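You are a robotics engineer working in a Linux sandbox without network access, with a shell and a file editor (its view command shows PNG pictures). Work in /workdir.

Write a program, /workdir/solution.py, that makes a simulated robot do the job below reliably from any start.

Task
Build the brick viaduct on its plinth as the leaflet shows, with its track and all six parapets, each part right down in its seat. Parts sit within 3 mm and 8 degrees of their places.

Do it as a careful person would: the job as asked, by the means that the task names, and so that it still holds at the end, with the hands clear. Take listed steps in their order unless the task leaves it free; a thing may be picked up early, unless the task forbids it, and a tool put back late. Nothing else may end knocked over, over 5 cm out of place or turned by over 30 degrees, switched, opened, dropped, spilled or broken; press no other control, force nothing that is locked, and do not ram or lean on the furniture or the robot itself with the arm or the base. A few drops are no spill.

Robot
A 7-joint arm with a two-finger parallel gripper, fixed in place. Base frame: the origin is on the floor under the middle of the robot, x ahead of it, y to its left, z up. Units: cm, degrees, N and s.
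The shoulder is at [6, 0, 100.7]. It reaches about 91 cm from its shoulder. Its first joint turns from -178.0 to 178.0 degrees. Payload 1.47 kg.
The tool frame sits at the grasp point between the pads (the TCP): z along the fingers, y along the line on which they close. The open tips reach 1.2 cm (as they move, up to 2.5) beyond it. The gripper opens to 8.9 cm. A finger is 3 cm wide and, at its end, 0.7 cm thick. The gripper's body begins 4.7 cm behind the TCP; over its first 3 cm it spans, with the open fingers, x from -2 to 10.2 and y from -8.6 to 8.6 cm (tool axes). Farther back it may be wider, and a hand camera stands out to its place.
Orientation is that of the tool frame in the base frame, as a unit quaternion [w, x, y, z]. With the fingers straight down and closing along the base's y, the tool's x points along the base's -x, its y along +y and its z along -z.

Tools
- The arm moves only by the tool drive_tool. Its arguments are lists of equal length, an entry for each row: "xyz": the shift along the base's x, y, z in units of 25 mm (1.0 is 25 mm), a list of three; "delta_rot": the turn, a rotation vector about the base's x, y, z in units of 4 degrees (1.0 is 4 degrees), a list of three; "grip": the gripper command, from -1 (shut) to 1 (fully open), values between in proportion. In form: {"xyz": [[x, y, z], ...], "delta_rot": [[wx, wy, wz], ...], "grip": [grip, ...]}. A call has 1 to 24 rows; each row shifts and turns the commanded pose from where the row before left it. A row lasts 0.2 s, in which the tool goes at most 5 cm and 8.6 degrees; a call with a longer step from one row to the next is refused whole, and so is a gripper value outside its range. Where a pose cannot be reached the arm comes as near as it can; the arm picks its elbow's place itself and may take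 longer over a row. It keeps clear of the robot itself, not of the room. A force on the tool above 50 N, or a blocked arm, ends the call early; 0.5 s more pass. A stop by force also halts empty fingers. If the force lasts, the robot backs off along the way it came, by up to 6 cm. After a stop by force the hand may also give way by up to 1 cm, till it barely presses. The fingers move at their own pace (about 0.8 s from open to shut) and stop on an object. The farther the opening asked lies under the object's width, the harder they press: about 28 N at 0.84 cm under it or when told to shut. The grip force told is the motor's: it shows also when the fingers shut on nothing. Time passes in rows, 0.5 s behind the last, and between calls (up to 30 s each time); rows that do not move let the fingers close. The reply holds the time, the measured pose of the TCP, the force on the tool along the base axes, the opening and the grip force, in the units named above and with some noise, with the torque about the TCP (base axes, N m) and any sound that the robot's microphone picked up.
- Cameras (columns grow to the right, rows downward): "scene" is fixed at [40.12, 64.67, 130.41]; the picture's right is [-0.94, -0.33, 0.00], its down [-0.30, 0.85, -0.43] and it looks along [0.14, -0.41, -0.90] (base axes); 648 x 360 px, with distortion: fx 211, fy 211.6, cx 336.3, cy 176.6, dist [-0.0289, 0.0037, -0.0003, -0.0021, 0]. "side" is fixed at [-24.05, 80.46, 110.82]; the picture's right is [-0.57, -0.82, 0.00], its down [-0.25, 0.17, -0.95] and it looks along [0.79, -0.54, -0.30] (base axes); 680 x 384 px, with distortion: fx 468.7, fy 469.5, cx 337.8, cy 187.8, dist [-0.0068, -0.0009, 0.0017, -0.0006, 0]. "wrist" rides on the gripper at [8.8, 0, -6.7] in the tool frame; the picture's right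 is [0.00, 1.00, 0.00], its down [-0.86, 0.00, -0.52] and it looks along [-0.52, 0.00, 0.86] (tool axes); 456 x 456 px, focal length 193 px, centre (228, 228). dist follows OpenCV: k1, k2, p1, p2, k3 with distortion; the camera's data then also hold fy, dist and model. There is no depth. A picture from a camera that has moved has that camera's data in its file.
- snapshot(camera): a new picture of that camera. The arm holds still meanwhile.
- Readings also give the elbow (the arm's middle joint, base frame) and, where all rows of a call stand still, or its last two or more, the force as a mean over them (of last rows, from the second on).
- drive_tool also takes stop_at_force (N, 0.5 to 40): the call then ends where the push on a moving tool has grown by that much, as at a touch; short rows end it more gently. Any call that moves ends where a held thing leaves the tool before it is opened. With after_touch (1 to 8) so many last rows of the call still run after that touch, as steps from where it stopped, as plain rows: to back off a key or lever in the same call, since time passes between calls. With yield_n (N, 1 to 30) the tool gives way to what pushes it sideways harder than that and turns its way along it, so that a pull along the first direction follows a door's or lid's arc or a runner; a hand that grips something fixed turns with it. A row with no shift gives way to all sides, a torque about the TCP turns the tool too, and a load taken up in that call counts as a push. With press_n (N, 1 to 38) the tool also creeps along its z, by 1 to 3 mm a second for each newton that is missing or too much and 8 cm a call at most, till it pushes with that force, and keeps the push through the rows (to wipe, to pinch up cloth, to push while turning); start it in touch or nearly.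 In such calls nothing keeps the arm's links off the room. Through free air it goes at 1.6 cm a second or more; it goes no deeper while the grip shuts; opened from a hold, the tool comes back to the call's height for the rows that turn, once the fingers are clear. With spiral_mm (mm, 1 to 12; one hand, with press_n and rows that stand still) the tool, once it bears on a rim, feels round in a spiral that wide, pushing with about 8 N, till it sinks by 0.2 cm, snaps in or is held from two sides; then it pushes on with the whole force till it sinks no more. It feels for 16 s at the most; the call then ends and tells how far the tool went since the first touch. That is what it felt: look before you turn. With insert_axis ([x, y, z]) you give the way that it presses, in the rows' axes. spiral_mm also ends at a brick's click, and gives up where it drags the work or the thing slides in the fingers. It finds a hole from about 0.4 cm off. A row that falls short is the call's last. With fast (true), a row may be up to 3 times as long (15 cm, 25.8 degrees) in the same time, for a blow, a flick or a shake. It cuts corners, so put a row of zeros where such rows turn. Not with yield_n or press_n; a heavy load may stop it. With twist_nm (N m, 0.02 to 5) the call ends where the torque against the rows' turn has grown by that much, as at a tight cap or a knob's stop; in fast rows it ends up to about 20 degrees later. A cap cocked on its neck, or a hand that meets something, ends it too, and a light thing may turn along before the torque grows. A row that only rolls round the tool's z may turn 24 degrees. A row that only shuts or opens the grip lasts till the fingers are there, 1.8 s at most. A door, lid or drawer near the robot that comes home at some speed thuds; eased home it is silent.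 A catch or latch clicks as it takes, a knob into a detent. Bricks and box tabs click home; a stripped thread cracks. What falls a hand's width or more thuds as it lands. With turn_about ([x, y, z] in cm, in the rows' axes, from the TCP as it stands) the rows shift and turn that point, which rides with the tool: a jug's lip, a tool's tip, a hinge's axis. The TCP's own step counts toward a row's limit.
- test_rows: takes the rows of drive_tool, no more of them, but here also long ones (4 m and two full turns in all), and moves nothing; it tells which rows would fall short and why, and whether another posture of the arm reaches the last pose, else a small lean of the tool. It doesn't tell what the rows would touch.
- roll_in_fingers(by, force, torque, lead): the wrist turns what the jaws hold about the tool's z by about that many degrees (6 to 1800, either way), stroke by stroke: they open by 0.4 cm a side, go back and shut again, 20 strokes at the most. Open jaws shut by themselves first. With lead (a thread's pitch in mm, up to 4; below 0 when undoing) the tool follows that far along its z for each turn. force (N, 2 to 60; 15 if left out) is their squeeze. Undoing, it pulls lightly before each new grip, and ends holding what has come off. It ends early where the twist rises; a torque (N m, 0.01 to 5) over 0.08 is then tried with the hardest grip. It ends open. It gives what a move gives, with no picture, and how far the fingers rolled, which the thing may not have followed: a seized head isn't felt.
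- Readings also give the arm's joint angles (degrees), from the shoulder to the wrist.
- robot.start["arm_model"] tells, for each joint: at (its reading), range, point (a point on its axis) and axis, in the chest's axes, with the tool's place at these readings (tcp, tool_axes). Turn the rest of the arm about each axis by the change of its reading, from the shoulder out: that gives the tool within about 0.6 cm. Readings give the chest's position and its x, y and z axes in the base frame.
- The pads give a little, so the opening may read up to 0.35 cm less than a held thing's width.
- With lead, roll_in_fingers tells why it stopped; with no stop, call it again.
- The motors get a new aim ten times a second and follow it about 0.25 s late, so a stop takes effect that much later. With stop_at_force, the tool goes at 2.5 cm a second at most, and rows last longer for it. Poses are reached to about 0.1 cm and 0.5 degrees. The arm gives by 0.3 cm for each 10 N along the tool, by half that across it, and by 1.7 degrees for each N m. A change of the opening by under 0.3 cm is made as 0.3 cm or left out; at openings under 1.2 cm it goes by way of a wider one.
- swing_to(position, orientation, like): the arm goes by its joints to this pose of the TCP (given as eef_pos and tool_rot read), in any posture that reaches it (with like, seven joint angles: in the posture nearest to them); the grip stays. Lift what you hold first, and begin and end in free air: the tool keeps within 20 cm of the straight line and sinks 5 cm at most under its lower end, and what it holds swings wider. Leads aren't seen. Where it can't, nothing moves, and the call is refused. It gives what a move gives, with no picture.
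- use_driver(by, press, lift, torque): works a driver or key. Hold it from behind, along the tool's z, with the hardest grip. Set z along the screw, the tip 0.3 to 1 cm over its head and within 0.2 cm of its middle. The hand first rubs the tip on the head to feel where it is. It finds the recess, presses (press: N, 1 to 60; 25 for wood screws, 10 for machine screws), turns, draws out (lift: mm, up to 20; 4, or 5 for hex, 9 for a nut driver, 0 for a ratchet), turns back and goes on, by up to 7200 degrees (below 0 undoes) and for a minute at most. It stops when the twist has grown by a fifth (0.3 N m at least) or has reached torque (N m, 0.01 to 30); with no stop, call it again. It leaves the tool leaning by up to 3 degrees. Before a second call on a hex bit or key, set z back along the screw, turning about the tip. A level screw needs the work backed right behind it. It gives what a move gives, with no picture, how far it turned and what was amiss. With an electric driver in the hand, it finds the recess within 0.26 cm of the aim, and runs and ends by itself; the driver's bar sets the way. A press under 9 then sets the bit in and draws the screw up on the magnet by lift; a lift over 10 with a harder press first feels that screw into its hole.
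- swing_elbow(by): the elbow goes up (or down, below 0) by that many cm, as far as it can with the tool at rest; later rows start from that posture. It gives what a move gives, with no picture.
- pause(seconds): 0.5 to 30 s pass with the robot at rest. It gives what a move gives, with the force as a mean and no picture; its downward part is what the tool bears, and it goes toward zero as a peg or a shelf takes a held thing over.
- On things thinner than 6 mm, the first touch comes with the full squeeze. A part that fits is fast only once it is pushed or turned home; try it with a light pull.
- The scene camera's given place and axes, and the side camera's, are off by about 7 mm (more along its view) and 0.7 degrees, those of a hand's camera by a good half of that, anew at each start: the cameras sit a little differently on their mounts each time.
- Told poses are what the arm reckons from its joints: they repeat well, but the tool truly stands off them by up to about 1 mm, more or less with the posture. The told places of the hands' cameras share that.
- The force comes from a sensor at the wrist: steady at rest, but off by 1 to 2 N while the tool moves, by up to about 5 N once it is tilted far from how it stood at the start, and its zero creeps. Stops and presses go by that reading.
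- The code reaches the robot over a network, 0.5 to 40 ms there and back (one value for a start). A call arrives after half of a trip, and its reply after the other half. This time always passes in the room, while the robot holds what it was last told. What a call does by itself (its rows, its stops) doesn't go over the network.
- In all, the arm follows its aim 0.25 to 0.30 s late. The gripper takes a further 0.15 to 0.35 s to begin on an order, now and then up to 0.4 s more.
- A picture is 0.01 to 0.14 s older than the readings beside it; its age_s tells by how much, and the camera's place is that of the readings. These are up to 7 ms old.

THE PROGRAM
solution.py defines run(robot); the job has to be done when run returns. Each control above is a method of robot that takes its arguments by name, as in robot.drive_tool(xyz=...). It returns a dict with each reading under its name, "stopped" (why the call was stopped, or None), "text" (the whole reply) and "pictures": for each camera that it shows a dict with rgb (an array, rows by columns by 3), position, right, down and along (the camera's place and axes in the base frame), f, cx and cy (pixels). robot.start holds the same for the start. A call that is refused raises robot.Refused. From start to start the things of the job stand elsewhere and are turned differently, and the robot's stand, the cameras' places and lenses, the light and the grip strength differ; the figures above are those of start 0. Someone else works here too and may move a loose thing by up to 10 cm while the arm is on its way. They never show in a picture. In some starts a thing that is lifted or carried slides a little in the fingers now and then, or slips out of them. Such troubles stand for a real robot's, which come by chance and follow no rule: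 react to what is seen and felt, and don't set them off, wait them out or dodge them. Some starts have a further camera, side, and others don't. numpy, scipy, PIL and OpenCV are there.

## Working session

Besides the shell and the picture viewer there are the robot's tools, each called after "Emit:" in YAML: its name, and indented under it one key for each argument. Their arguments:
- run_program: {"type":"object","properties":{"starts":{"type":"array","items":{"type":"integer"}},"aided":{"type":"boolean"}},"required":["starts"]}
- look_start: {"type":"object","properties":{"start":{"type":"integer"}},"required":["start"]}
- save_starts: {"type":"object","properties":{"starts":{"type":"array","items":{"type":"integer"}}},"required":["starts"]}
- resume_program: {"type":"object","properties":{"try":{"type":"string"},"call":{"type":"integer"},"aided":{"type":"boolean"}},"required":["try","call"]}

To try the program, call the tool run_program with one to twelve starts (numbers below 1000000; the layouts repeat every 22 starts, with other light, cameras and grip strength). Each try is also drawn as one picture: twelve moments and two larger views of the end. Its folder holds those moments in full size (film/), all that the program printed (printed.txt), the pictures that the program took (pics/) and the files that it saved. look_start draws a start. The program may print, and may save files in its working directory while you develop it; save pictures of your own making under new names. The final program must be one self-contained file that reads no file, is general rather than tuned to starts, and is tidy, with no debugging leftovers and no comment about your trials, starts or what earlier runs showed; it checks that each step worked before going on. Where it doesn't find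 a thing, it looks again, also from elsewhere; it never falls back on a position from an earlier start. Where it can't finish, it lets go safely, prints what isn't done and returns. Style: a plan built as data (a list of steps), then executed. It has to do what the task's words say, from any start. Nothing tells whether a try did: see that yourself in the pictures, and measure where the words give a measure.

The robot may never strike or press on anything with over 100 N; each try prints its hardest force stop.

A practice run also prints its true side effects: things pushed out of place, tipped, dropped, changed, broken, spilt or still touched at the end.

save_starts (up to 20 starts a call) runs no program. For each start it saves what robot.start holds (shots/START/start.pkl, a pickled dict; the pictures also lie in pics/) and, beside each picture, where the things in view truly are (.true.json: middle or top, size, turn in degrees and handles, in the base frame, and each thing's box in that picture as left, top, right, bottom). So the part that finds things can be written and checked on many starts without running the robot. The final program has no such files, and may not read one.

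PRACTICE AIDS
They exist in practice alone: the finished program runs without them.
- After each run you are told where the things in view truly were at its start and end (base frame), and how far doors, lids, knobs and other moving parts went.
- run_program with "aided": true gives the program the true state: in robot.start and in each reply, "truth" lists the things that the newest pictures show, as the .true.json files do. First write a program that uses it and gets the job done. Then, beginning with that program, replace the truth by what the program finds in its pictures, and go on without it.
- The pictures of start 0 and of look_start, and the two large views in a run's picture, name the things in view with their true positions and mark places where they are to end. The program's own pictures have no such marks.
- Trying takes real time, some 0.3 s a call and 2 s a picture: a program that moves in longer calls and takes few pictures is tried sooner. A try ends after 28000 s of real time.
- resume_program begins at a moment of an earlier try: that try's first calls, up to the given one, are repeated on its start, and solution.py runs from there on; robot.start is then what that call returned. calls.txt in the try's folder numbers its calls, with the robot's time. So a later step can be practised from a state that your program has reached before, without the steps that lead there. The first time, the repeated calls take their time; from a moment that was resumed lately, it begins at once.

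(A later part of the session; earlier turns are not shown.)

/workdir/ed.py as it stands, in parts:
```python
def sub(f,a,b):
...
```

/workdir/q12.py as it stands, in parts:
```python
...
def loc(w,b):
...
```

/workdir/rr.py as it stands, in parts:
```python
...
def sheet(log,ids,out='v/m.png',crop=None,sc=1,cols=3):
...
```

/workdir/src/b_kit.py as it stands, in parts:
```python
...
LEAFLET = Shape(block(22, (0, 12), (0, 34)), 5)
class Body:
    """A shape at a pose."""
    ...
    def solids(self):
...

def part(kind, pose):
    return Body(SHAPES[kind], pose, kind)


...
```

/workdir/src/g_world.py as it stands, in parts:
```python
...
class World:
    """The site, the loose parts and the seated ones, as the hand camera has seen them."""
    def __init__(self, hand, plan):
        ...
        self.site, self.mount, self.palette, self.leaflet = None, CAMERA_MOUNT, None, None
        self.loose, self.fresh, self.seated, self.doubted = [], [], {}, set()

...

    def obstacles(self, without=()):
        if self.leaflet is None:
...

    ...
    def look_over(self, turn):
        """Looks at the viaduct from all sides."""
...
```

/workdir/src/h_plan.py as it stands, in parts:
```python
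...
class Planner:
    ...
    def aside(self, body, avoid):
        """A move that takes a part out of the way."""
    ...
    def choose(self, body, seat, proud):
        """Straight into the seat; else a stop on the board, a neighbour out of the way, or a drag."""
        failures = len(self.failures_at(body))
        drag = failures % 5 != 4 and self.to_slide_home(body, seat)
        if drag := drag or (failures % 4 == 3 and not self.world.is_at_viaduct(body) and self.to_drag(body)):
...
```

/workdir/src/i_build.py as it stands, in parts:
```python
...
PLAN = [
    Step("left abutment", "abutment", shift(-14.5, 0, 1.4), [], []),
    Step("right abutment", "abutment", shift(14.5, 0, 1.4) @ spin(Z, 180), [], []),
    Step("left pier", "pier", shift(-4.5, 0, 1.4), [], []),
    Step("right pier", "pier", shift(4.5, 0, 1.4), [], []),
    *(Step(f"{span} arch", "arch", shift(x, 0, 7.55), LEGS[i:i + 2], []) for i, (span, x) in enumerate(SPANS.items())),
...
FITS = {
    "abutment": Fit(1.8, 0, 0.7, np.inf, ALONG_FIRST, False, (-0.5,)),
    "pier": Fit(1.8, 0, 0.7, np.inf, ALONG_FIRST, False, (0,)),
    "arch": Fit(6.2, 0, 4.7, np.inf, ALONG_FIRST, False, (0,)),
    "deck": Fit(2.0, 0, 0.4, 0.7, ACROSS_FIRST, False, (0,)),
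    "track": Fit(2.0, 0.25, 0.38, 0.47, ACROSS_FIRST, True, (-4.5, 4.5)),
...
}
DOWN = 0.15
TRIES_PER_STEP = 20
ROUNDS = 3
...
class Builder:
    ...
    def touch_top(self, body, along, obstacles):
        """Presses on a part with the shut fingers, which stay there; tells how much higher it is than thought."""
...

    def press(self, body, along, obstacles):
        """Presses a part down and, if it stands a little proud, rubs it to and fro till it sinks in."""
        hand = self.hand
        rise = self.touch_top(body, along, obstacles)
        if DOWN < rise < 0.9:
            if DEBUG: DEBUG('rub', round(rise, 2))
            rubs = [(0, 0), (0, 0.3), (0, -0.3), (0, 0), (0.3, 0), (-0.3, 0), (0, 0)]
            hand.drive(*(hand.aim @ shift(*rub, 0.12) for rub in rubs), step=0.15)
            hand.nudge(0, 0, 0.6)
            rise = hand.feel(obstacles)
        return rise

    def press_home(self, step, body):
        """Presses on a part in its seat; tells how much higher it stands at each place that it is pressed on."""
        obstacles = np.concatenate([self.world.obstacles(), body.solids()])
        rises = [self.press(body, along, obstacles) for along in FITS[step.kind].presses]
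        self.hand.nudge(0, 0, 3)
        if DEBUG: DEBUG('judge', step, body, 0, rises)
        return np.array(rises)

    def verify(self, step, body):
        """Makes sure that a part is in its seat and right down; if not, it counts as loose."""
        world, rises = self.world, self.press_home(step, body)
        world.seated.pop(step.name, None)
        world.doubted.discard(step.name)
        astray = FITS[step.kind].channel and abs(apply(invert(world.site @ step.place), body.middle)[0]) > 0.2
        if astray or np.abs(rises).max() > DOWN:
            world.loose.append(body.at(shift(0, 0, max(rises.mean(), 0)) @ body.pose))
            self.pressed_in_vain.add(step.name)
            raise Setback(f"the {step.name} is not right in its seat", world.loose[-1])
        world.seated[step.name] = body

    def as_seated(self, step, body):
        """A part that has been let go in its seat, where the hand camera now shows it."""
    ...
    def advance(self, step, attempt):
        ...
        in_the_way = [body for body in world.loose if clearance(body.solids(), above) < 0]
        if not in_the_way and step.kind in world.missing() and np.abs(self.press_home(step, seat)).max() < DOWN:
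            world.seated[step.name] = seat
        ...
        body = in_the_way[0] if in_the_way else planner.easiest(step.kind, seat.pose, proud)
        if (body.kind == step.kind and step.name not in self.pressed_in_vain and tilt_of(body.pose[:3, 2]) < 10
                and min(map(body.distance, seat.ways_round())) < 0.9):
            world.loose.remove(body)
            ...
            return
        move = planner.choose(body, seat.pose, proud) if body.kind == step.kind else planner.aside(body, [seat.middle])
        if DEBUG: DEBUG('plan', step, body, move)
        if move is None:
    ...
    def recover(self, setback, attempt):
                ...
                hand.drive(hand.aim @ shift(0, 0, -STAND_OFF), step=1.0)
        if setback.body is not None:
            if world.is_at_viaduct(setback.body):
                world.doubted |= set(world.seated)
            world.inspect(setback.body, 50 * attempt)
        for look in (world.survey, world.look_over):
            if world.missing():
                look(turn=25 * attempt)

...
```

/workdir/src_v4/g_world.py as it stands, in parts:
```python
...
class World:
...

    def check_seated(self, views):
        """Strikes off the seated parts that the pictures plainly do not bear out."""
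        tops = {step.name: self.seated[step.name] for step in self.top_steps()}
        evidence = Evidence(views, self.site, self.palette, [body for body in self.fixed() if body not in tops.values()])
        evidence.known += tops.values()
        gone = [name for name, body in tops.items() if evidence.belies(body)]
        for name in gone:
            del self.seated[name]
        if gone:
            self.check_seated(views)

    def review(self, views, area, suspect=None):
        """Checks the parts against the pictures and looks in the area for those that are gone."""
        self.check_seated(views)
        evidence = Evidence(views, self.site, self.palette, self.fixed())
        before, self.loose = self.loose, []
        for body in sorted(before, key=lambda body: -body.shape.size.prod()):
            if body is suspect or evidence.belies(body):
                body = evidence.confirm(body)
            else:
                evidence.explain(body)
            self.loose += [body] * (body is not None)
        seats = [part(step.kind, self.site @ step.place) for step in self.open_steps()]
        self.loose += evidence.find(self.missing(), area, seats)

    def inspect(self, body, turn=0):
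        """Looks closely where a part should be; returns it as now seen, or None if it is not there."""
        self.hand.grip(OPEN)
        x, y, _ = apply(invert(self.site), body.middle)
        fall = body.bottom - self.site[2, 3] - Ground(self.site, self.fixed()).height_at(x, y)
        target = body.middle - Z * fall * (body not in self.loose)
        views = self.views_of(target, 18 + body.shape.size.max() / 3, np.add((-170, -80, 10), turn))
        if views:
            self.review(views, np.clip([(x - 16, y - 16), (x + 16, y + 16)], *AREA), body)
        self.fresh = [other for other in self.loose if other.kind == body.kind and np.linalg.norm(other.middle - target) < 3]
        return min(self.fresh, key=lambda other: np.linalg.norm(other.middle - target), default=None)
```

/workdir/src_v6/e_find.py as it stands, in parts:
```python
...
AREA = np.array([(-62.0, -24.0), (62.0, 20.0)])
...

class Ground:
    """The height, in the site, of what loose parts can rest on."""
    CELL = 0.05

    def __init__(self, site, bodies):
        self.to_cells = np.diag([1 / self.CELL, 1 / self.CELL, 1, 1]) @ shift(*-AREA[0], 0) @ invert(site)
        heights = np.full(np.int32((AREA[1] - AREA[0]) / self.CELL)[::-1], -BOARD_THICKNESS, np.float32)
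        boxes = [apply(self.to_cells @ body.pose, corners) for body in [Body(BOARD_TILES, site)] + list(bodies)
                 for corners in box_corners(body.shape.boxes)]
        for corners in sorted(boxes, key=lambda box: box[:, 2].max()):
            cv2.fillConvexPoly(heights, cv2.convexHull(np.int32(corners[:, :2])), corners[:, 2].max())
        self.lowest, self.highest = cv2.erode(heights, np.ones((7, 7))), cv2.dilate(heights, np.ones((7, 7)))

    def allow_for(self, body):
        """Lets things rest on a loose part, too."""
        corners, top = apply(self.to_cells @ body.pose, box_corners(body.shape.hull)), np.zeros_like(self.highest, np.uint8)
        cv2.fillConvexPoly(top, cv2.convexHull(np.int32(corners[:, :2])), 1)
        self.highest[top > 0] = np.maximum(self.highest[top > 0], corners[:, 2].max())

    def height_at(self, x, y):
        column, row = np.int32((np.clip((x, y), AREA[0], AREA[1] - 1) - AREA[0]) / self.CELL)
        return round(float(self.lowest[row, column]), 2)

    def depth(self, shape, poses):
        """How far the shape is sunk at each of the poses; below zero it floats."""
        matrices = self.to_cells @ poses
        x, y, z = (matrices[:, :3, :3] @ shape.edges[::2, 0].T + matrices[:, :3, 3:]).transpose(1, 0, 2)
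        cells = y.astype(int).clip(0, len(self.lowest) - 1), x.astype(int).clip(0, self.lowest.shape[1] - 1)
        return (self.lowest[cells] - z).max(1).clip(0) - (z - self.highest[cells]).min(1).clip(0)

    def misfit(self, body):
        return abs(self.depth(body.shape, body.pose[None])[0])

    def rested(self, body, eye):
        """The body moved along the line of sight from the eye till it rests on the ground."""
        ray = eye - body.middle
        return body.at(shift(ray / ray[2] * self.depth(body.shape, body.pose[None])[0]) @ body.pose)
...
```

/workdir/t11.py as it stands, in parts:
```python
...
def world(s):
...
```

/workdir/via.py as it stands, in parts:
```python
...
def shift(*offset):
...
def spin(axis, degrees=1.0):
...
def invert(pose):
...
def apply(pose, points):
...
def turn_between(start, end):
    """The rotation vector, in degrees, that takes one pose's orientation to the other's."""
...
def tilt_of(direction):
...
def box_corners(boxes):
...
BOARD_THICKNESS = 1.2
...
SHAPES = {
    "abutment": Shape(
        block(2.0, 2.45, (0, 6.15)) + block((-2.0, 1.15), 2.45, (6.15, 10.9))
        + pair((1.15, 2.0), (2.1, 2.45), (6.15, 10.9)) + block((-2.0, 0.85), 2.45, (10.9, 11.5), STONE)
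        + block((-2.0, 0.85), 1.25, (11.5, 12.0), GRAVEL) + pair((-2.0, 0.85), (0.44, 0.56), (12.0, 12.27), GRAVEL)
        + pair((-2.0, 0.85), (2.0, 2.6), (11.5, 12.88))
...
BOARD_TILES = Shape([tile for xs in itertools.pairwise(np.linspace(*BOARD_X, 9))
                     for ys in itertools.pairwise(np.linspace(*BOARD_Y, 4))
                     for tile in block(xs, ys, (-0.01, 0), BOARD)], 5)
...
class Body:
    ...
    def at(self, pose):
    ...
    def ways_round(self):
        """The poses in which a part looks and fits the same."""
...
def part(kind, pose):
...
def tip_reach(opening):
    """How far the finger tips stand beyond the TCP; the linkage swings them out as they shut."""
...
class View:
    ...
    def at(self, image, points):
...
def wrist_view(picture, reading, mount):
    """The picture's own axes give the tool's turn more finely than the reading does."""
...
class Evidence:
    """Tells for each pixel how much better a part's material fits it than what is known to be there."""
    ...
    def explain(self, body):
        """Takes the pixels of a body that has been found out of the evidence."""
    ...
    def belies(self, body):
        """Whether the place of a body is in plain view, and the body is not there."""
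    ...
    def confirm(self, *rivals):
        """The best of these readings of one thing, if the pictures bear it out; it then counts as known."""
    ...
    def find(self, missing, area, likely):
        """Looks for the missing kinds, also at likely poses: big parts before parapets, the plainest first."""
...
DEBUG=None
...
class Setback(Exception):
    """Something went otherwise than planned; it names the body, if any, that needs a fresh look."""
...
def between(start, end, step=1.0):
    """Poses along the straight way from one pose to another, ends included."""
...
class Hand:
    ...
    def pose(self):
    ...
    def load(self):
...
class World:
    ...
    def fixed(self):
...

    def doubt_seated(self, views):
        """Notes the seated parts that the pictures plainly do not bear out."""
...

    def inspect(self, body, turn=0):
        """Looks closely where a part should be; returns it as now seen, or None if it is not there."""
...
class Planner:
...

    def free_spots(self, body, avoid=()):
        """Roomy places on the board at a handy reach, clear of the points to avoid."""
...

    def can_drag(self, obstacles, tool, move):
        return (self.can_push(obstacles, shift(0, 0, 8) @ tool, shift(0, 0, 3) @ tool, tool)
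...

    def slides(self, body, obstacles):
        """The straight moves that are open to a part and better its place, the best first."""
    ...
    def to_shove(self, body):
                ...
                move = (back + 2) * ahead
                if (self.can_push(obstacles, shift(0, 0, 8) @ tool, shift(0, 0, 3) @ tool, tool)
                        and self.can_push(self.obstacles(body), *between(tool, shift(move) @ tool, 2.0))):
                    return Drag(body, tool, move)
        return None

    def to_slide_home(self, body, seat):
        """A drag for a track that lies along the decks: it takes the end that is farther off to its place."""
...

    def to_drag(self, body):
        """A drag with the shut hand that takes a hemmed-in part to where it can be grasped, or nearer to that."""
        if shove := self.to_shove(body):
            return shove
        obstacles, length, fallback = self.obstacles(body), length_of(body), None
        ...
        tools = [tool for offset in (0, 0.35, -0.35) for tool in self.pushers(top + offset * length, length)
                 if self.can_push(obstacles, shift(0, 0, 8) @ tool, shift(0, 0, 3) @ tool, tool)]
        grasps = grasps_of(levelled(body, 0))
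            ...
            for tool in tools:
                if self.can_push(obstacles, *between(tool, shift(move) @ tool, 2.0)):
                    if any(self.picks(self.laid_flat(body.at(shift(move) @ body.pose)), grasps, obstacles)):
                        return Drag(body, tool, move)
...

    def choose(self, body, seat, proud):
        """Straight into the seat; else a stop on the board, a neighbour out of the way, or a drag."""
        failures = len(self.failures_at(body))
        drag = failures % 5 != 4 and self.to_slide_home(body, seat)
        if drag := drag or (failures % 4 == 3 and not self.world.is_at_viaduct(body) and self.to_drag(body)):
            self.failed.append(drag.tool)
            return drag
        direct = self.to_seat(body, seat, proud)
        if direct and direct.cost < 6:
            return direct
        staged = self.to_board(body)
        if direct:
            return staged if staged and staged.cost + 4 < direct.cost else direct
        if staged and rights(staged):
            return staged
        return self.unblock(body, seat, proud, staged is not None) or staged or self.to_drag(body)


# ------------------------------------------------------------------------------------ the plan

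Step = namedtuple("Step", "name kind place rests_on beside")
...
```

View /workdir/v/m.png

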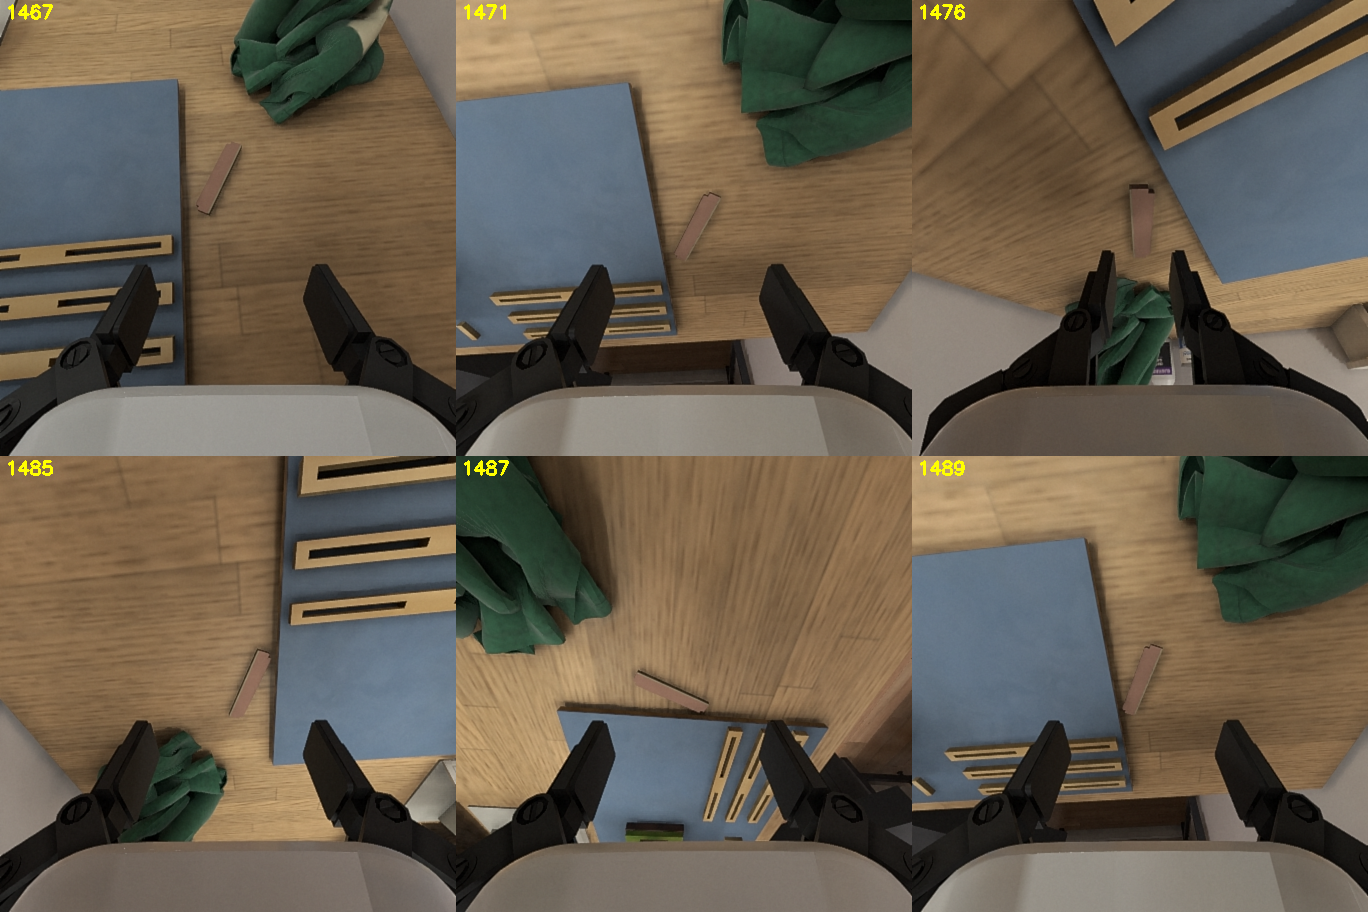

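```bash
cd /workdir; cat > /tmp/e2.py <<'E'
import sys; sys.path.insert(0,'/workdir')
from ed import *
between('g_world.py','    def doubt_seated(self, views):','    def inspect(self','''    def belied_seated(self, views):
        """The names of the seated parts, topmost or in doubt, that the pictures plainly do not bear out."""
        names, belied = self.doubted | {step.name for step in self.top_steps()}, []
        for kind in SHAPES:
            bodies = {name: body for name, body in self.seated.items() if name in names and body.kind == kind}
            if bodies:
                evidence = Evidence(self, views, [body for body in self.fixed() if body not in bodies.values()])
                evidence.known += bodies.values()
                belied += [name for name, body in bodies.items() if evidence.belies(body)]
        return belied

    def unseat(self, name):
        """Takes a part off the list of the seated ones; whatever rests on it counts as loose."""
        self.doubted.discard(name)
        for step in self.plan:
            if name in step.rests_on and step.name in self.seated:
                self.loose.append(self.unseat(step.name))
        return self.seated.pop(name, None)

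    def trust(self, name):
        """A part that stands at the right height bears out all that it rests on."""
        self.doubted.discard(name)
        for below in next(step.rests_on for step in self.plan if step.name == name):
            self.trust(below)

    def review(self, views, area, suspect=None):
        """Checks the parts against the pictures and looks in the area for those that are gone."""
        belied = {name: self.seated[name] for name in self.belied_seated(views)}
        self.doubted |= set(belied)
        evidence = Evidence(self, views, [body for body in self.fixed() if body not in belied.values()])
        before, self.loose = sorted(self.loose, key=lambda body: -body.shape.size.prod()), []
        for body in before:
            if body is not suspect and not evidence.belies(body):
                evidence.explain(body)
                self.loose.append(body)
        self.loose += filter(None, [evidence.confirm(body) for body in before if body not in self.loose])
        seats = [part(step.kind, self.site @ step.place) for step in self.open_steps()] + list(belied.values())
        for body in evidence.find(self.missing() + [body.kind for body in belied.values()], area, seats):
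            self.enter(body, belied)

    def enter(self, body, belied):
        """Notes a part that has been found; if none of its kind is missing, a belied one has left its seat."""
        names = sorted((name for name in belied if belied[name].kind == body.kind and name in self.seated),
                       key=lambda name: np.linalg.norm(belied[name].middle - body.middle))
        if names and min(map(body.distance, belied[names[0]].ways_round())) < 0.5:
            del belied[names[0]]
        elif body.kind in self.missing():
            self.loose.append(body)
        elif names:
            self.unseat(names[0])
            self.loose.append(body)

''')
between('h_plan.py','    def to_slide_home(self','    def to_drag(self','')
sub('h_plan.py','''    def free_spots(self''','''    def to_channel(self, body, seat):
        """For a track that lies partly in its channel: a grasp just over the kerbs that lines it up as it shuts."""
        goal = min(body.at(seat).ways_round(), key=body.distance)
        off = invert(goal.pose) @ body.pose
        x, y, z = apply(off, body.shape.middle) - body.shape.middle
        if body.kind != "track" or off[2, 2] < 0.95 or abs(off[1, 0]) > 0.14 or (np.abs((x, y, z)) > (4, 1.1, 0.7)).any():
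            return None
        width, obstacles = body.shape.size[1], self.obstacles(body)
        tools = [goal.pose @ shift(x, 0, 0.37 + tip_reach(width)) @ spin(X, 180) @ spin(Z, side) for side in (0, 180)]
        for tool in sorted(tools, key=lambda tool: np.linalg.norm(turn_between(self.world.hand.aim, tool))):
            opening = self.room(tool, width, obstacles, (abs(y) + 0.8,))[0]
            if opening and self.reach_cost(tool, obstacles, 5) is not None:
                return Transfer(body, Grasp(invert(body.pose) @ tool, width, True, 0), opening, goal.pose, True, 0)
        return None

    def free_spots(self''')
between('h_plan.py','    def choose(self',None,'''    def choose(self, body, seat, proud):
        """Straight into the seat; else a stop on the board, a neighbour out of the way, or a drag."""
        failures, aloft = len(self.failures_at(body)), self.world.is_at_viaduct(body)
        if drag := failures % 4 == 3 and not aloft and self.to_drag(body):
            self.failed.append(drag.tool)
            return drag
        direct, lining_up = self.to_seat(body, seat, proud), self.to_channel(body, seat)
        if lining_up and (not direct or failures % 2):
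            return lining_up
        if direct and direct.cost < 6 + 6 * aloft:
            return direct
        staged = self.to_board(body)
        if direct:
            return staged if staged and staged.cost + 4 < direct.cost else direct
        if staged and rights(staged):
            return staged
        return self.unblock(body, seat, proud, staged is not None) or staged or self.to_drag(body)


''')
sub('h_plan.py','''                if (self.can_push(obstacles, shift(0, 0, 8) @ tool, shift(0, 0, 3) @ tool, tool)
                        and self.can_push(self.obstacles(body), *between(tool, shift(move) @ tool, 2.0))):
                    return Drag(body, tool, move)''','''                if self.can_sink(obstacles, tool) and self.can_slide(self.obstacles(body), tool, move):
                    return Drag(body, tool, move)''')
between('h_plan.py','    def can_drag(self','    def slides(self','''    def can_sink(self, obstacles, tool):
        return self.can_push(obstacles, *(shift(0, 0, rise) @ tool for rise in (18, 13, 8, 3, 0)))

    def can_slide(self, obstacles, tool, move):
        return self.can_push(obstacles, *between(tool, shift(move) @ tool, 2.0))

''')
sub('h_plan.py','if self.can_push(obstacles, shift(0, 0, 8) @ tool, shift(0, 0, 3) @ tool, tool)]','if self.can_sink(obstacles, tool)]')
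sub('h_plan.py','''                if self.can_push(obstacles, *between(tool, shift(move) @ tool, 2.0)):
                    if any''','''                if self.can_slide(obstacles, tool, move):
                    if any''')
sub('h_plan.py','''        if shove := self.to_shove(body):
            return shove''','''        if self.world.is_at_viaduct(body):
            return None
        if shove := self.to_shove(body):
            return shove''')
E
python /tmp/e2.py; sh mk.sh; grep -n "is_at_viaduct\|VIADUCT_ROOM" via.py
```

```text
1160:VIADUCT_ROOM = np.array([box for box, _ in block(20, 7, (3, 40))])
1190:    def is_at_viaduct(self, body):
1191:        return clearance(body.hull(), solids(VIADUCT_ROOM, self.site)) < 0
1710:        if self.world.is_at_viaduct(body):
1755:        failures, aloft = len(self.failures_at(body)), self.world.is_at_viaduct(body)
2042:        if not world.missing() and not any(map(world.is_at_viaduct, world.loose)):
2106:            if world.is_at_viaduct(setback.body):
```

```bash
cd /workdir; cat > /tmp/e3.py <<'E'
import sys; sys.path.insert(0,'/workdir')
from ed import *
between('g_world.py','        for body in evidence.find(self.missing() + [body.kind','    def inspect(self','''        self.enter(evidence.find(self.missing() + [body.kind for body in belied.values()], area, seats), belied)

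    def enter(self, found, belied):
        """Notes the parts that have been found; one more than are missing means that a belied one has left its seat."""
        for name, seated in list(belied.items()):
            if same := [body for body in found if body.kind == seated.kind and body.offset(seated) < 0.5]:
                found.remove(same[0])
                del belied[name]
        for name, seated in reversed(belied.items()):
            if sum(body.kind == seated.kind for body in found) > self.missing().count(seated.kind):
                self.unseat(name)
        self.loose += found

''')
sub('b_kit.py','''

def part(kind, pose):''','''
    def offset(self, other):
        """The distance to the other pose, whichever way round that fits better."""
        return min(map(self.distance, other.ways_round()))


def part(kind, pose):''')
sub('g_world.py','''    def obstacles(self, without=()):''','''    def is_aloft(self, body):
        return body.bottom > self.site[2, 3] + 6

    def obstacles(self, without=()):''')
sub('h_plan.py','        if self.world.is_at_viaduct(body):\n            return None','        if self.world.is_aloft(body):\n            return None')
sub('h_plan.py','''        failures, aloft = len(self.failures_at(body)), self.world.is_at_viaduct(body)
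        if drag := failures % 4 == 3 and not aloft and self.to_drag(body):''','''        failures = len(self.failures_at(body))
        if drag := failures % 4 == 3 and not self.world.is_at_viaduct(body) and self.to_drag(body):''')
sub('h_plan.py','direct.cost < 6 + 6 * aloft:','direct.cost < 6 + 6 * self.world.is_aloft(body):')
sub('i_build.py','DOWN = 0.15\n','TOO_LOW, TOO_HIGH = -0.15, 0.1\n')
between('i_build.py','    def press(self','    def as_seated(self','''    def press(self, body, along, obstacles):
        """Presses a part down and, if it stands a little proud, rubs it to and fro till it sinks in."""
        hand = self.hand
        rise = self.touch_top(body, along, obstacles)
        if TOO_HIGH < rise < 0.9 and not FITS[body.kind].channel:
            if DEBUG: DEBUG('rub', round(rise, 2))
            rubs = [(0, 0), (0, 0.3), (0, -0.3), (0, 0), (0.3, 0), (-0.3, 0), (0, 0)]
            hand.drive(*(hand.aim @ shift(*rub, 0.12) for rub in rubs), step=0.15)
            hand.nudge(0, 0, 0.6)
            rise = hand.feel(obstacles)
        return rise

    def press_home(self, body):
        """Presses on a part in its seat; tells whether it stands at the right height wherever it is pressed on."""
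        obstacles = np.concatenate([self.world.obstacles(), body.solids()])
        rises = [self.press(body, along, obstacles) for along in FITS[body.kind].presses]
        self.hand.nudge(0, 0, 3)
        if DEBUG: DEBUG('judge', None, body, 0, rises)
        return TOO_LOW < min(rises) and max(rises) < TOO_HIGH

    def verify(self, step, body):
        """Makes sure that a part is in its seat and right down; if not, it counts as loose."""
        world, down = self.world, self.press_home(body)
        world.unseat(step.name)
        off = invert(world.site @ step.place) @ body.pose
        if not down or (FITS[step.kind].channel and (abs(off[0, 3]) > 0.2 or abs(off[1, 0]) > 0.03)):
            world.loose.append(body)
            self.pressed_in_vain.add(step.name)
            raise Setback(f"the {step.name} is not right in its seat", body)
        world.seated[step.name] = body
        world.trust(step.name)

''')
sub('i_build.py','np.abs(self.press_home(step, seat)).max() < DOWN:','self.press_home(seat):')
sub('i_build.py','''        if (body.kind == step.kind and step.name not in self.pressed_in_vain and tilt_of(body.pose[:3, 2]) < 10
                and min(map(body.distance, seat.ways_round())) < 0.9):''','''        if (body.kind == step.kind and step.name not in self.pressed_in_vain and tilt_of(body.pose[:3, 2]) < 10
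                and body.offset(seat) < 0.9):''')
sub('i_build.py','''        move = planner.choose(body, seat.pose, proud) if body.kind == step.kind else planner.aside(body, [seat.middle])
''','''        clear_seat = body.kind != step.kind or (attempt % 4 == 3 and world.is_aloft(body))
        move = planner.aside(body, [seat.middle]) if clear_seat else None
        if move is None and body.kind == step.kind:
            move = planner.choose(body, seat.pose, proud)
''')
sub('i_build.py','''        if setback.body is not None:
            if world.is_at_viaduct(setback.body):
                world.doubted |= set(world.seated)
            world.inspect(setback.body, 50 * attempt)
''','''        if setback.body is None or world.is_at_viaduct(setback.body):
            world.doubted |= set(world.seated)
        if setback.body is not None:
            world.inspect(setback.body, 50 * attempt)
        elif not world.missing():
            world.look_over(turn=25 * attempt)
''')
E
python /tmp/e3.py; sh mk.sh; cat > q24.py <<'E'
"""replay reviews with all seated parts in doubt"""
from q12 import *
def rp(run,call,doubt=True):
    st,plans,rev=pickle.load(open(f'runs/{run}/states.pkl','rb')); start,log=LOG.setdefault(run,rr.load(run)) if run not in LOG else LOG[run]
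    s=rev[call]; r=R(); r.start=st; w=World(Hand(r),PLAN); w.site,w.mount,w.palette=s['site'],s['mount'],s['palette']; w.leaflet=Body(LEAFLET,s['leaflet'])
    w.loose=[part(k,p) for k,p in s['loose']]; w.seated={n:part(k,p) for n,(k,p) in s['seated'].items()}; V=[]
    for i in s['views']:
        j=i-1
        while isinstance(log[j][2],str) or log[j][0]=='snapshot': j-=1
        V.append(wrist_view(rr.pic(log[i][2]),log[j][2],w.mount))
    sus=s['suspect'] and next((b for b in w.loose if np.allclose(b.pose,s['suspect'][1])),None)
    if doubt: w.doubted=set(w.seated)
    before=list(w.loose); S=set(w.seated); B=[]; f=w.belied_seated
    w.belied_seated=lambda v:(B.extend(f(v)),B)[1]
    t=time.time(); w.review(V,s['area'],sus)
    print(run[:3]+run[9:],call,len(V),'belied',B,'unseated',S-set(w.seated) or '','miss',w.missing(),[loc(w,b) for b in w.loose if b not in before],'%.0fs'%(time.time()-t),flush=True); return w,V
LOG={}
if __name__=='__main__':
    run=sys.argv[1]; rev=pickle.load(open(f'runs/{run}/states.pkl','rb'))[2]
    for c in (map(int,sys.argv[2:]) if sys.argv[2:] else sorted(rev)[1:]): rp(run,c)
E
python - <<'E'
import pickle
for r in ('027_start21','027_start119','027_start110'): print(r,sorted(pickle.load(open(f'/workdir/runs/{r}/states.pkl','rb'))[2]))
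E
```

```text
027_start21 [42, 72, 97, 173, 222, 333, 366, 399, 427, 455, 501, 517, 533, 549, 565, 588, 604, 620, 647, 680, 699, 732, 773, 789, 809, 825, 845, 861, 881, 897, 917, 933, 949, 962, 983, 1003, 1031, 1047, 1086, 1104, 1141, 1158, 1196, 1212, 1248, 1276, 1292, 1338, 1366, 1382, 1428, 1456, 1476]
027_start119 [43, 72, 122, 152, 166, 198, 220, 228, 287, 323, 351, 397, 457, 592, 612, 644, 670, 682, 705, 721, 737, 753, 769, 805, 821, 841, 857, 877, 893, 913, 929, 949, 985, 1001, 1021, 1110, 1127, 1143, 1151, 1165, 1180, 1188, 1204, 1212, 1257, 1285, 1301, 1323, 1346, 1374, 1390, 1409, 1425, 1443]
027_start110 [42, 71, 96, 254, 275, 307, 388, 408, 426, 475, 491, 507, 523, 539, 578, 611, 635, 651, 667, 683, 699, 716, 732, 748, 768, 784, 800, 823, 840, 860, 876, 896, 912, 932, 948, 1022, 1113, 1133, 1170, 1189, 1197, 1215, 1252, 1280, 1300, 1308, 1325, 1333, 1350, 1358, 1378, 1386, 1402, 1413, 1426, 1450, 1465]
```

```bash
cd /workdir; (python q24.py 027_start21 501 517 565 588 647 680 699 732 773 789 809 > /tmp/o1 2>&1 &  python q24.py 027_start119 705 721 737 753 769 805 821 > /tmp/o2 2>&1; python q24.py 027_start110 475 539 635 699 716 748 768 823 840 860 >> /tmp/o2 2>&1; wait); cut -c1-260 /tmp/o1 /tmp/o2
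```

```text
02721 501 4 belied [] unseated  miss [] ['tra(-9.72,-0.19,14.21 y164 t12)'] 2s
02721 517 4 belied [] unseated  miss [] ['tra(-8.68,0.59,14.21 y163 t6)'] 2s
02721 565 4 belied [] unseated  miss [] ['tra(-7.07,-0.37,13.63 y154 t0)'] 2s
02721 588 4 belied [] unseated  miss [] ['tra(-7.37,-0.62,13.87 y-1 t3)'] 5s
02721 647 4 belied [] unseated  miss [] ['tra(-9.04,-9.53,0.38 y-0 t180)'] 2s
02721 680 4 belied [] unseated  miss [] ['tra(-9.11,-8.72,0.38 y7 t180)'] 2s
02721 699 4 belied [] unseated  miss [] ['tra(-18.83,-10.16,0.38 y6 t180)'] 2s
02721 732 4 belied [] unseated  miss [] ['tra(-32.97,-9.46,6.73 y85 t90)'] 2s
02721 773 4 belied ['middle deck', 'left track'] unseated {'middle deck', 'left track'} miss [] ['tra(6.74,-0.02,13.33 y0 t0)', 'tra(-6.92,-0.06,13.28 y-2 t0)', 'dec(-0.28,8.34,0.60 y-1 t180)'] 9s
02721 789 4 belied ['middle deck', 'right deck', 'left track'] unseated {'middle deck', 'left track'} miss [] ['tra(6.70,-0.20,12.76 y0 t1)', 'tra(-6.92,-0.06,13.28 y-2 t0)', 'dec(-0.29,8.34,0.60 y-2 t180)'] 15s
02721 809 4 belied ['middle deck', 'left track'] unseated {'middle deck', 'left track'} miss [] ['tra(6.78,-0.12,13.35 y1 t2)', 'tra(-6.92,-0.06,13.28 y-2 t0)', 'dec(-0.27,8.34,0.60 y-2 t180)'] 5s
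027119 705 4 belied ['right deck'] unseated {'right deck'} miss [] ['dec(-1.28,-9.44,0.97 y156 t16)', 'tra(6.79,0.05,13.37 y10 t10)'] 7s
027119 721 4 belied ['right deck'] unseated {'right deck'} miss [] ['tra(6.72,-0.22,13.41 y10 t5)', 'dec(-1.35,-9.48,0.78 y157 t14)'] 5s
027119 737 4 belied ['right deck'] unseated {'right deck'} miss [] ['tra(6.74,0.20,13.30 y7 t8)', 'dec(-1.31,-9.48,0.88 y157 t15)'] 4s
027119 753 4 belied ['right deck'] unseated {'right deck'} miss [] ['tra(6.75,-0.05,13.36 y8 t5)', 'dec(-1.27,-9.46,0.97 y157 t15)'] 5s
027119 769 4 belied ['right deck'] unseated {'right deck'} miss [] ['tra(6.74,0.33,13.35 y7 t7)', 'dec(-1.28,-9.42,1.03 y157 t16)'] 4s
027119 805 4 belied ['right deck'] unseated {'right deck'} miss [] ['tra(6.79,0.17,13.22 y1 t3)', 'dec(-1.32,-9.47,0.87 y157 t15)'] 3s
027119 821 4 belied ['right deck'] unseated {'right deck'} miss [] ['tra(6.81,0.02,13.22 y0 t3)', 'dec(-1.28,-9.45,1.00 y157 t16)'] 5s
027110 475 4 belied [] unseated  miss [] ['tra(-8.81,0.55,13.90 y8 t3)'] 4s
027110 539 4 belied [] unseated  miss [] ['tra(-7.91,0.04,13.81 y6 t8)'] 2s
027110 635 4 belied ['right deck'] unseated  miss [] ['tra(8.84,-0.67,13.91 y1 t3)'] 5s
027110 699 4 belied ['right deck'] unseated  miss [] ['tra(6.78,-0.01,13.42 y3 t8)'] 3s
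027110 716 4 belied ['right deck'] unseated  miss [] ['tra(6.77,0.00,13.39 y3 t6)'] 2s
027110 748 4 belied ['right deck'] unseated  miss [] ['tra(6.72,0.09,13.36 y3 t8)'] 2s
027110 768 4 belied ['right deck'] unseated  miss [] ['tra(6.75,0.15,13.39 y3 t9)'] 2s
027110 823 4 belied ['right deck'] unseated  miss [] ['tra(6.81,-0.02,13.37 y3 t8)'] 2s
027110 840 4 belied ['right deck'] unseated  miss [] ['tra(6.82,0.19,13.15 y1 t3)'] 2s
027110 860 4 belied ['right deck'] unseated  miss [] ['tra(6.69,0.17,13.21 y1 t4)'] 2s
```

```bash
cd /workdir; cat > /tmp/e4.py <<'E'
import sys; sys.path.insert(0,'/workdir')
from ed import *
between('g_world.py','    def belied_seated(self, views):','    def inspect(self','''    def check_seated(self, views):
        """Notes the seated parts, topmost or in doubt, that the pictures plainly do not bear out."""
        names = self.doubted | {step.name for step in self.top_steps()}
        for kind in SHAPES:
            if bodies := {name: body for name, body in self.seated.items() if name in names and body.kind == kind}:
                evidence = Evidence(self, views, [body for body in self.fixed() if body not in bodies.values()])
                evidence.known += bodies.values()
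                self.belied |= {name for name, body in bodies.items() if evidence.belies(body)}
        self.doubted |= self.belied

    def trust(self, name):
        """A part that stands at the right height bears out all that it rests on."""
        self.doubted.discard(name)
        self.belied.discard(name)
        for below in next(step.rests_on for step in self.plan if step.name == name):
            self.trust(below)

    def unseat(self, name):
        """Takes a part off the list of the seated ones; whatever rests on it counts as loose."""
        self.doubted.discard(name)
        self.belied.discard(name)
        for step in self.plan:
            if name in step.rests_on and step.name in self.seated:
                self.loose.append(self.unseat(step.name))
        return self.seated.pop(name, None)

    def review(self, views, area, suspect=None):
        """Checks the parts against the pictures and looks in the area for those that are gone."""
        self.check_seated(views)
        belied = [self.seated[name] for name in sorted(self.belied)]
        evidence = Evidence(self, views, [body for body in self.fixed() if body not in belied])
        before, self.loose = sorted(self.loose, key=lambda body: -body.shape.size.prod()), []
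        for body in before:
            if body is not suspect and not evidence.belies(body):
                evidence.explain(body)
                self.loose.append(body)
        self.loose += filter(None, [evidence.confirm(body) for body in before if body not in self.loose])
        seats = [part(step.kind, self.site @ step.place) for step in self.open_steps()]
        self.enter(evidence.find(self.missing() + [body.kind for body in belied], area, seats + belied))

    def enter(self, found):
        """Notes the parts that have been found; one more than are missing shows that a belied one has left its seat."""
        for name, body in itertools.product(sorted(self.belied), list(found)):
            if name in self.belied and body.kind == self.seated[name].kind and body.offset(self.seated[name]) < 0.5:
                found.remove(body)
                self.belied.remove(name)
        for name, kind, *_ in reversed(self.plan):
            if name in self.belied and sum(body.kind == kind for body in found) > self.missing().count(kind):
                self.unseat(name)
        self.loose += found

''')
sub('g_world.py','self.loose, self.fresh, self.seated, self.doubted = [], [], {}, set()','self.loose, self.fresh, self.seated = [], [], {}\n        self.doubted, self.belied = set(), set()')
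sub('i_build.py','''            if world.missing():
                look(turn''','''            if world.missing() or world.belied:
                look(turn''')
E
python /tmp/e4.py; sh mk.sh; sed -i 's/B=\[\]; f=w.belied_seated/B=[]; f=w.check_seated/; s/w.belied_seated=lambda v:(B.extend(f(v)),B)\[1\]/w.check_seated=lambda v:(f(v),B.extend(w.belied))/' q24.py; python q24.py 027_start110 1113 1189 1252 1280 | cut -c1-300; ./dg.sh 027_start110 570 626
```

```text
027110 1113 4 belied ['right deck'] unseated  miss [] ['par(9.03,2.22,13.15 y180 t5)'] 3s
027110 1189 4 belied ['right deck'] unseated  miss ['parapet'] ['tra(6.82,0.02,13.14 y-1 t4)', 'par(8.83,3.88,2.49 y174 t90)'] 10s
027110 1252 4 belied ['right deck'] unseated  miss ['parapet'] ['par(8.92,3.97,3.19 y174 t95)', 'par(8.88,2.33,13.26 y180 t1)'] 10s
027110 1280 14 belied ['left track', 'right deck'] unseated  miss ['parapet'] ['tra(6.55,-0.09,13.17 y-1 t3)', 'par(8.79,2.26,13.30 y-180 t177)'] 36s
== /workdir/runs/027_start110
 578 918 P tra(2.7,-9.55,0.40 y-0 t180) tra(-33.00,-12.00,6.73 y-180 t90) cost 6.2 w2.5 o4.3 t20>70 sq1
 600 951 stand tra(-33.0,-12.02,6.70 y31 t90) -0.03
 611 971 P tra(-38.7,-11.98,0.40 y0 t0) seat cost 2.9 w2.5 o4.3 t0>0 sq1
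 624 991 DROP on deck [ 2.1 -0.7 -0. 0.2]
 624 991 !! the track has left the fingers
```

```bash
cd /workdir; python - <<'E'
import rr
s,log=rr.load('027_start110'); rr.sheet(log,[572,581,628,630,632,634],sc=1)
for i in (1254,1260,1266,1272,1278,1280):
    while log[i][0]!='snapshot': i+=1
    print(i,[(t['name'],t['centre'],t['tilt']) for t in log[i][2]['truth'] if 'deck' in t['name']])
E
```

```text
1254 [('deck slab', [62.1, 22.9, 78.0], 180), ('deck slab', [59.3, 31.9, 87.8], 0), ('deck slab', [53.0, 38.3, 87.8], 0)]
1260 [('deck slab', [62.1, 22.9, 78.0], 180), ('deck slab', [59.3, 31.9, 87.8], 0), ('deck slab', [53.0, 38.3, 87.8], 0)]
1266 [('deck slab', [62.1, 22.9, 78.0], 180), ('deck slab', [59.3, 31.9, 87.8], 0), ('deck slab', [53.0, 38.3, 87.8], 0)]
1272 [('deck slab', [62.1, 22.9, 78.0], 180), ('deck slab', [59.3, 31.9, 87.8], 0), ('deck slab', [53.0, 38.3, 87.8], 0)]
1278 [('deck slab', [62.1, 22.9, 78.0], 180), ('deck slab', [59.3, 31.9, 87.8], 0), ('deck slab', [53.0, 38.3, 87.8], 0)]
1280 [('deck slab', [62.1, 22.9, 78.0], 180), ('deck slab', [59.3, 31.9, 87.8], 0), ('deck slab', [53.0, 38.3, 87.8], 0)]
```

View /workdir/v/m.png

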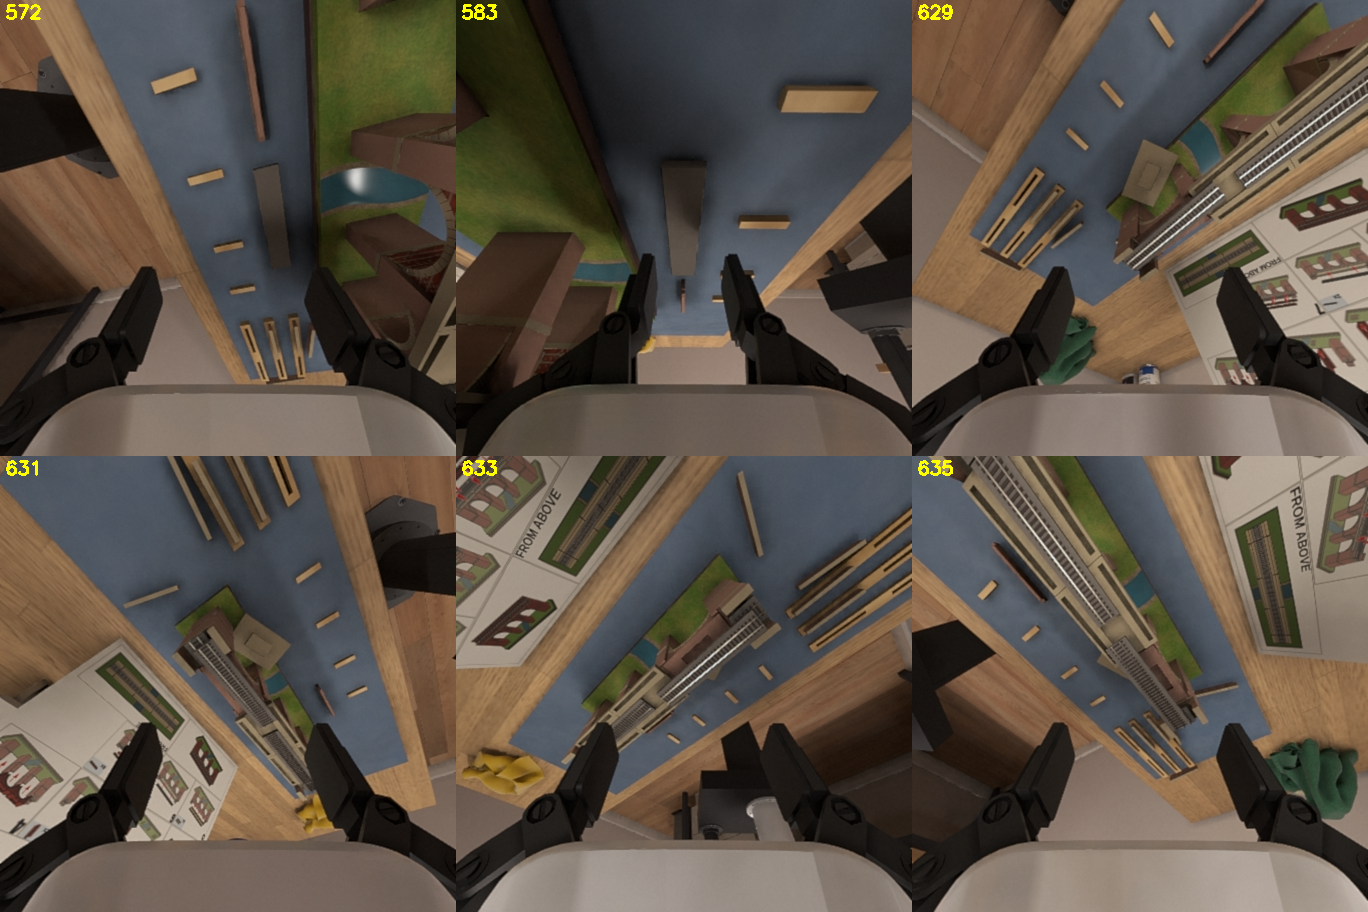

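```bash
cd /workdir; cat > /tmp/e5.py <<'E'
import sys; sys.path.insert(0,'/workdir')
from ed import *
between('e_find.py','class Ground:','    def misfit(self','''class Ground:
    """The height, in the site, of what loose parts can rest on: one map for under the arches, one for above."""
    CELL, HEADROOM = 0.05, 7.0

    def __init__(self, site, bodies):
        self.to_cells = np.diag([1 / self.CELL, 1 / self.CELL, 1, 1]) @ shift(*-AREA[0], 0) @ invert(site)
        self.size = np.int32((AREA[1] - AREA[0]) / self.CELL)
        maps = np.full((2, *self.size[::-1]), -BOARD_THICKNESS, np.float32)
        boxes = [apply(self.to_cells @ body.pose, corners) for body in [Body(BOARD_TILES, site)] + list(bodies)
                 for corners in box_corners(body.shape.boxes)]
        for corners in sorted(boxes, key=lambda box: box[:, 2].max()):
            for heights in maps[int(corners[:, 2].min() > self.HEADROOM):]:
                cv2.fillConvexPoly(heights, cv2.convexHull(np.int32(corners[:, :2])), corners[:, 2].max())
        self.lowest, self.highest = (np.array([change(heights, np.ones((7, 7))) for heights in maps])
                                     for change in (cv2.erode, cv2.dilate))

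    def allow_for(self, body):
        """Lets things rest on a loose part, too."""
        corners = apply(self.to_cells @ body.pose, box_corners(body.shape.hull))
        under = cv2.fillConvexPoly(np.zeros(self.size[::-1], np.uint8), cv2.convexHull(np.int32(corners[:, :2])), 1) > 0
        self.highest[:, under] = np.maximum(self.highest[:, under], corners[:, 2].max())

    def cells(self, x, y, z):
        return np.int32(z > self.HEADROOM), np.int32(y).clip(0, self.size[1] - 1), np.int32(x).clip(0, self.size[0] - 1)

    def height_at(self, x, y):
        return round(float(self.lowest[self.cells(*((x, y) - AREA[0]) / self.CELL, np.inf)]), 2)

    def depth(self, shape, poses):
        """How far the shape is sunk at each of the poses; below zero it floats."""
        matrices = self.to_cells @ poses
        x, y, z = (matrices[:, :3, :3] @ shape.edges[::2, 0].T + matrices[:, :3, 3:]).transpose(1, 0, 2)
        cells = self.cells(x, y, z)
        return (self.lowest[cells] - z).max(1).clip(0) - (z - self.highest[cells]).min(1).clip(0)

''')
E
python /tmp/e5.py; sh mk.sh;  python q24.py 027_start110 635 651 699 1113 1189 1280 | cut -c1-300
```

```text
027110 635 4 belied ['right deck'] unseated {'right deck'} miss [] ['tra(8.84,-0.67,13.92 y1 t3)', 'dec(8.18,-4.35,2.80 y23 t180)'] 3s
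027110 651 4 belied ['right deck'] unseated {'right deck'} miss [] ['tra(7.70,-0.17,13.94 y2 t9)', 'dec(8.18,-4.35,2.80 y23 t180)'] 2s
027110 699 4 belied ['right deck'] unseated {'right deck'} miss [] ['tra(6.79,-0.01,13.42 y3 t8)', 'dec(8.19,-4.37,2.80 y23 t180)'] 2s
027110 1113 4 belied ['right deck'] unseated {'right deck'} miss [] ['par(9.02,2.22,13.15 y180 t5)', 'dec(8.20,-4.37,2.80 y23 t180)'] 2s
027110 1189 4 belied ['right deck'] unseated  miss ['parapet'] ['tra(6.82,0.02,13.14 y-1 t4)', 'par(8.83,3.88,2.49 y174 t90)'] 9s
027110 1280 14 belied ['right deck', 'left track'] unseated {'right deck', 'left track'} miss ['parapet'] ['tra(6.56,-0.09,13.17 y-1 t3)', 'par(8.94,2.26,13.27 y180 t177)', 'dec(8.22,-4.40,2.80 y23 t180)', 'tra(-6.18,-0.04,13.37 y-0 t4)'] 20s
```

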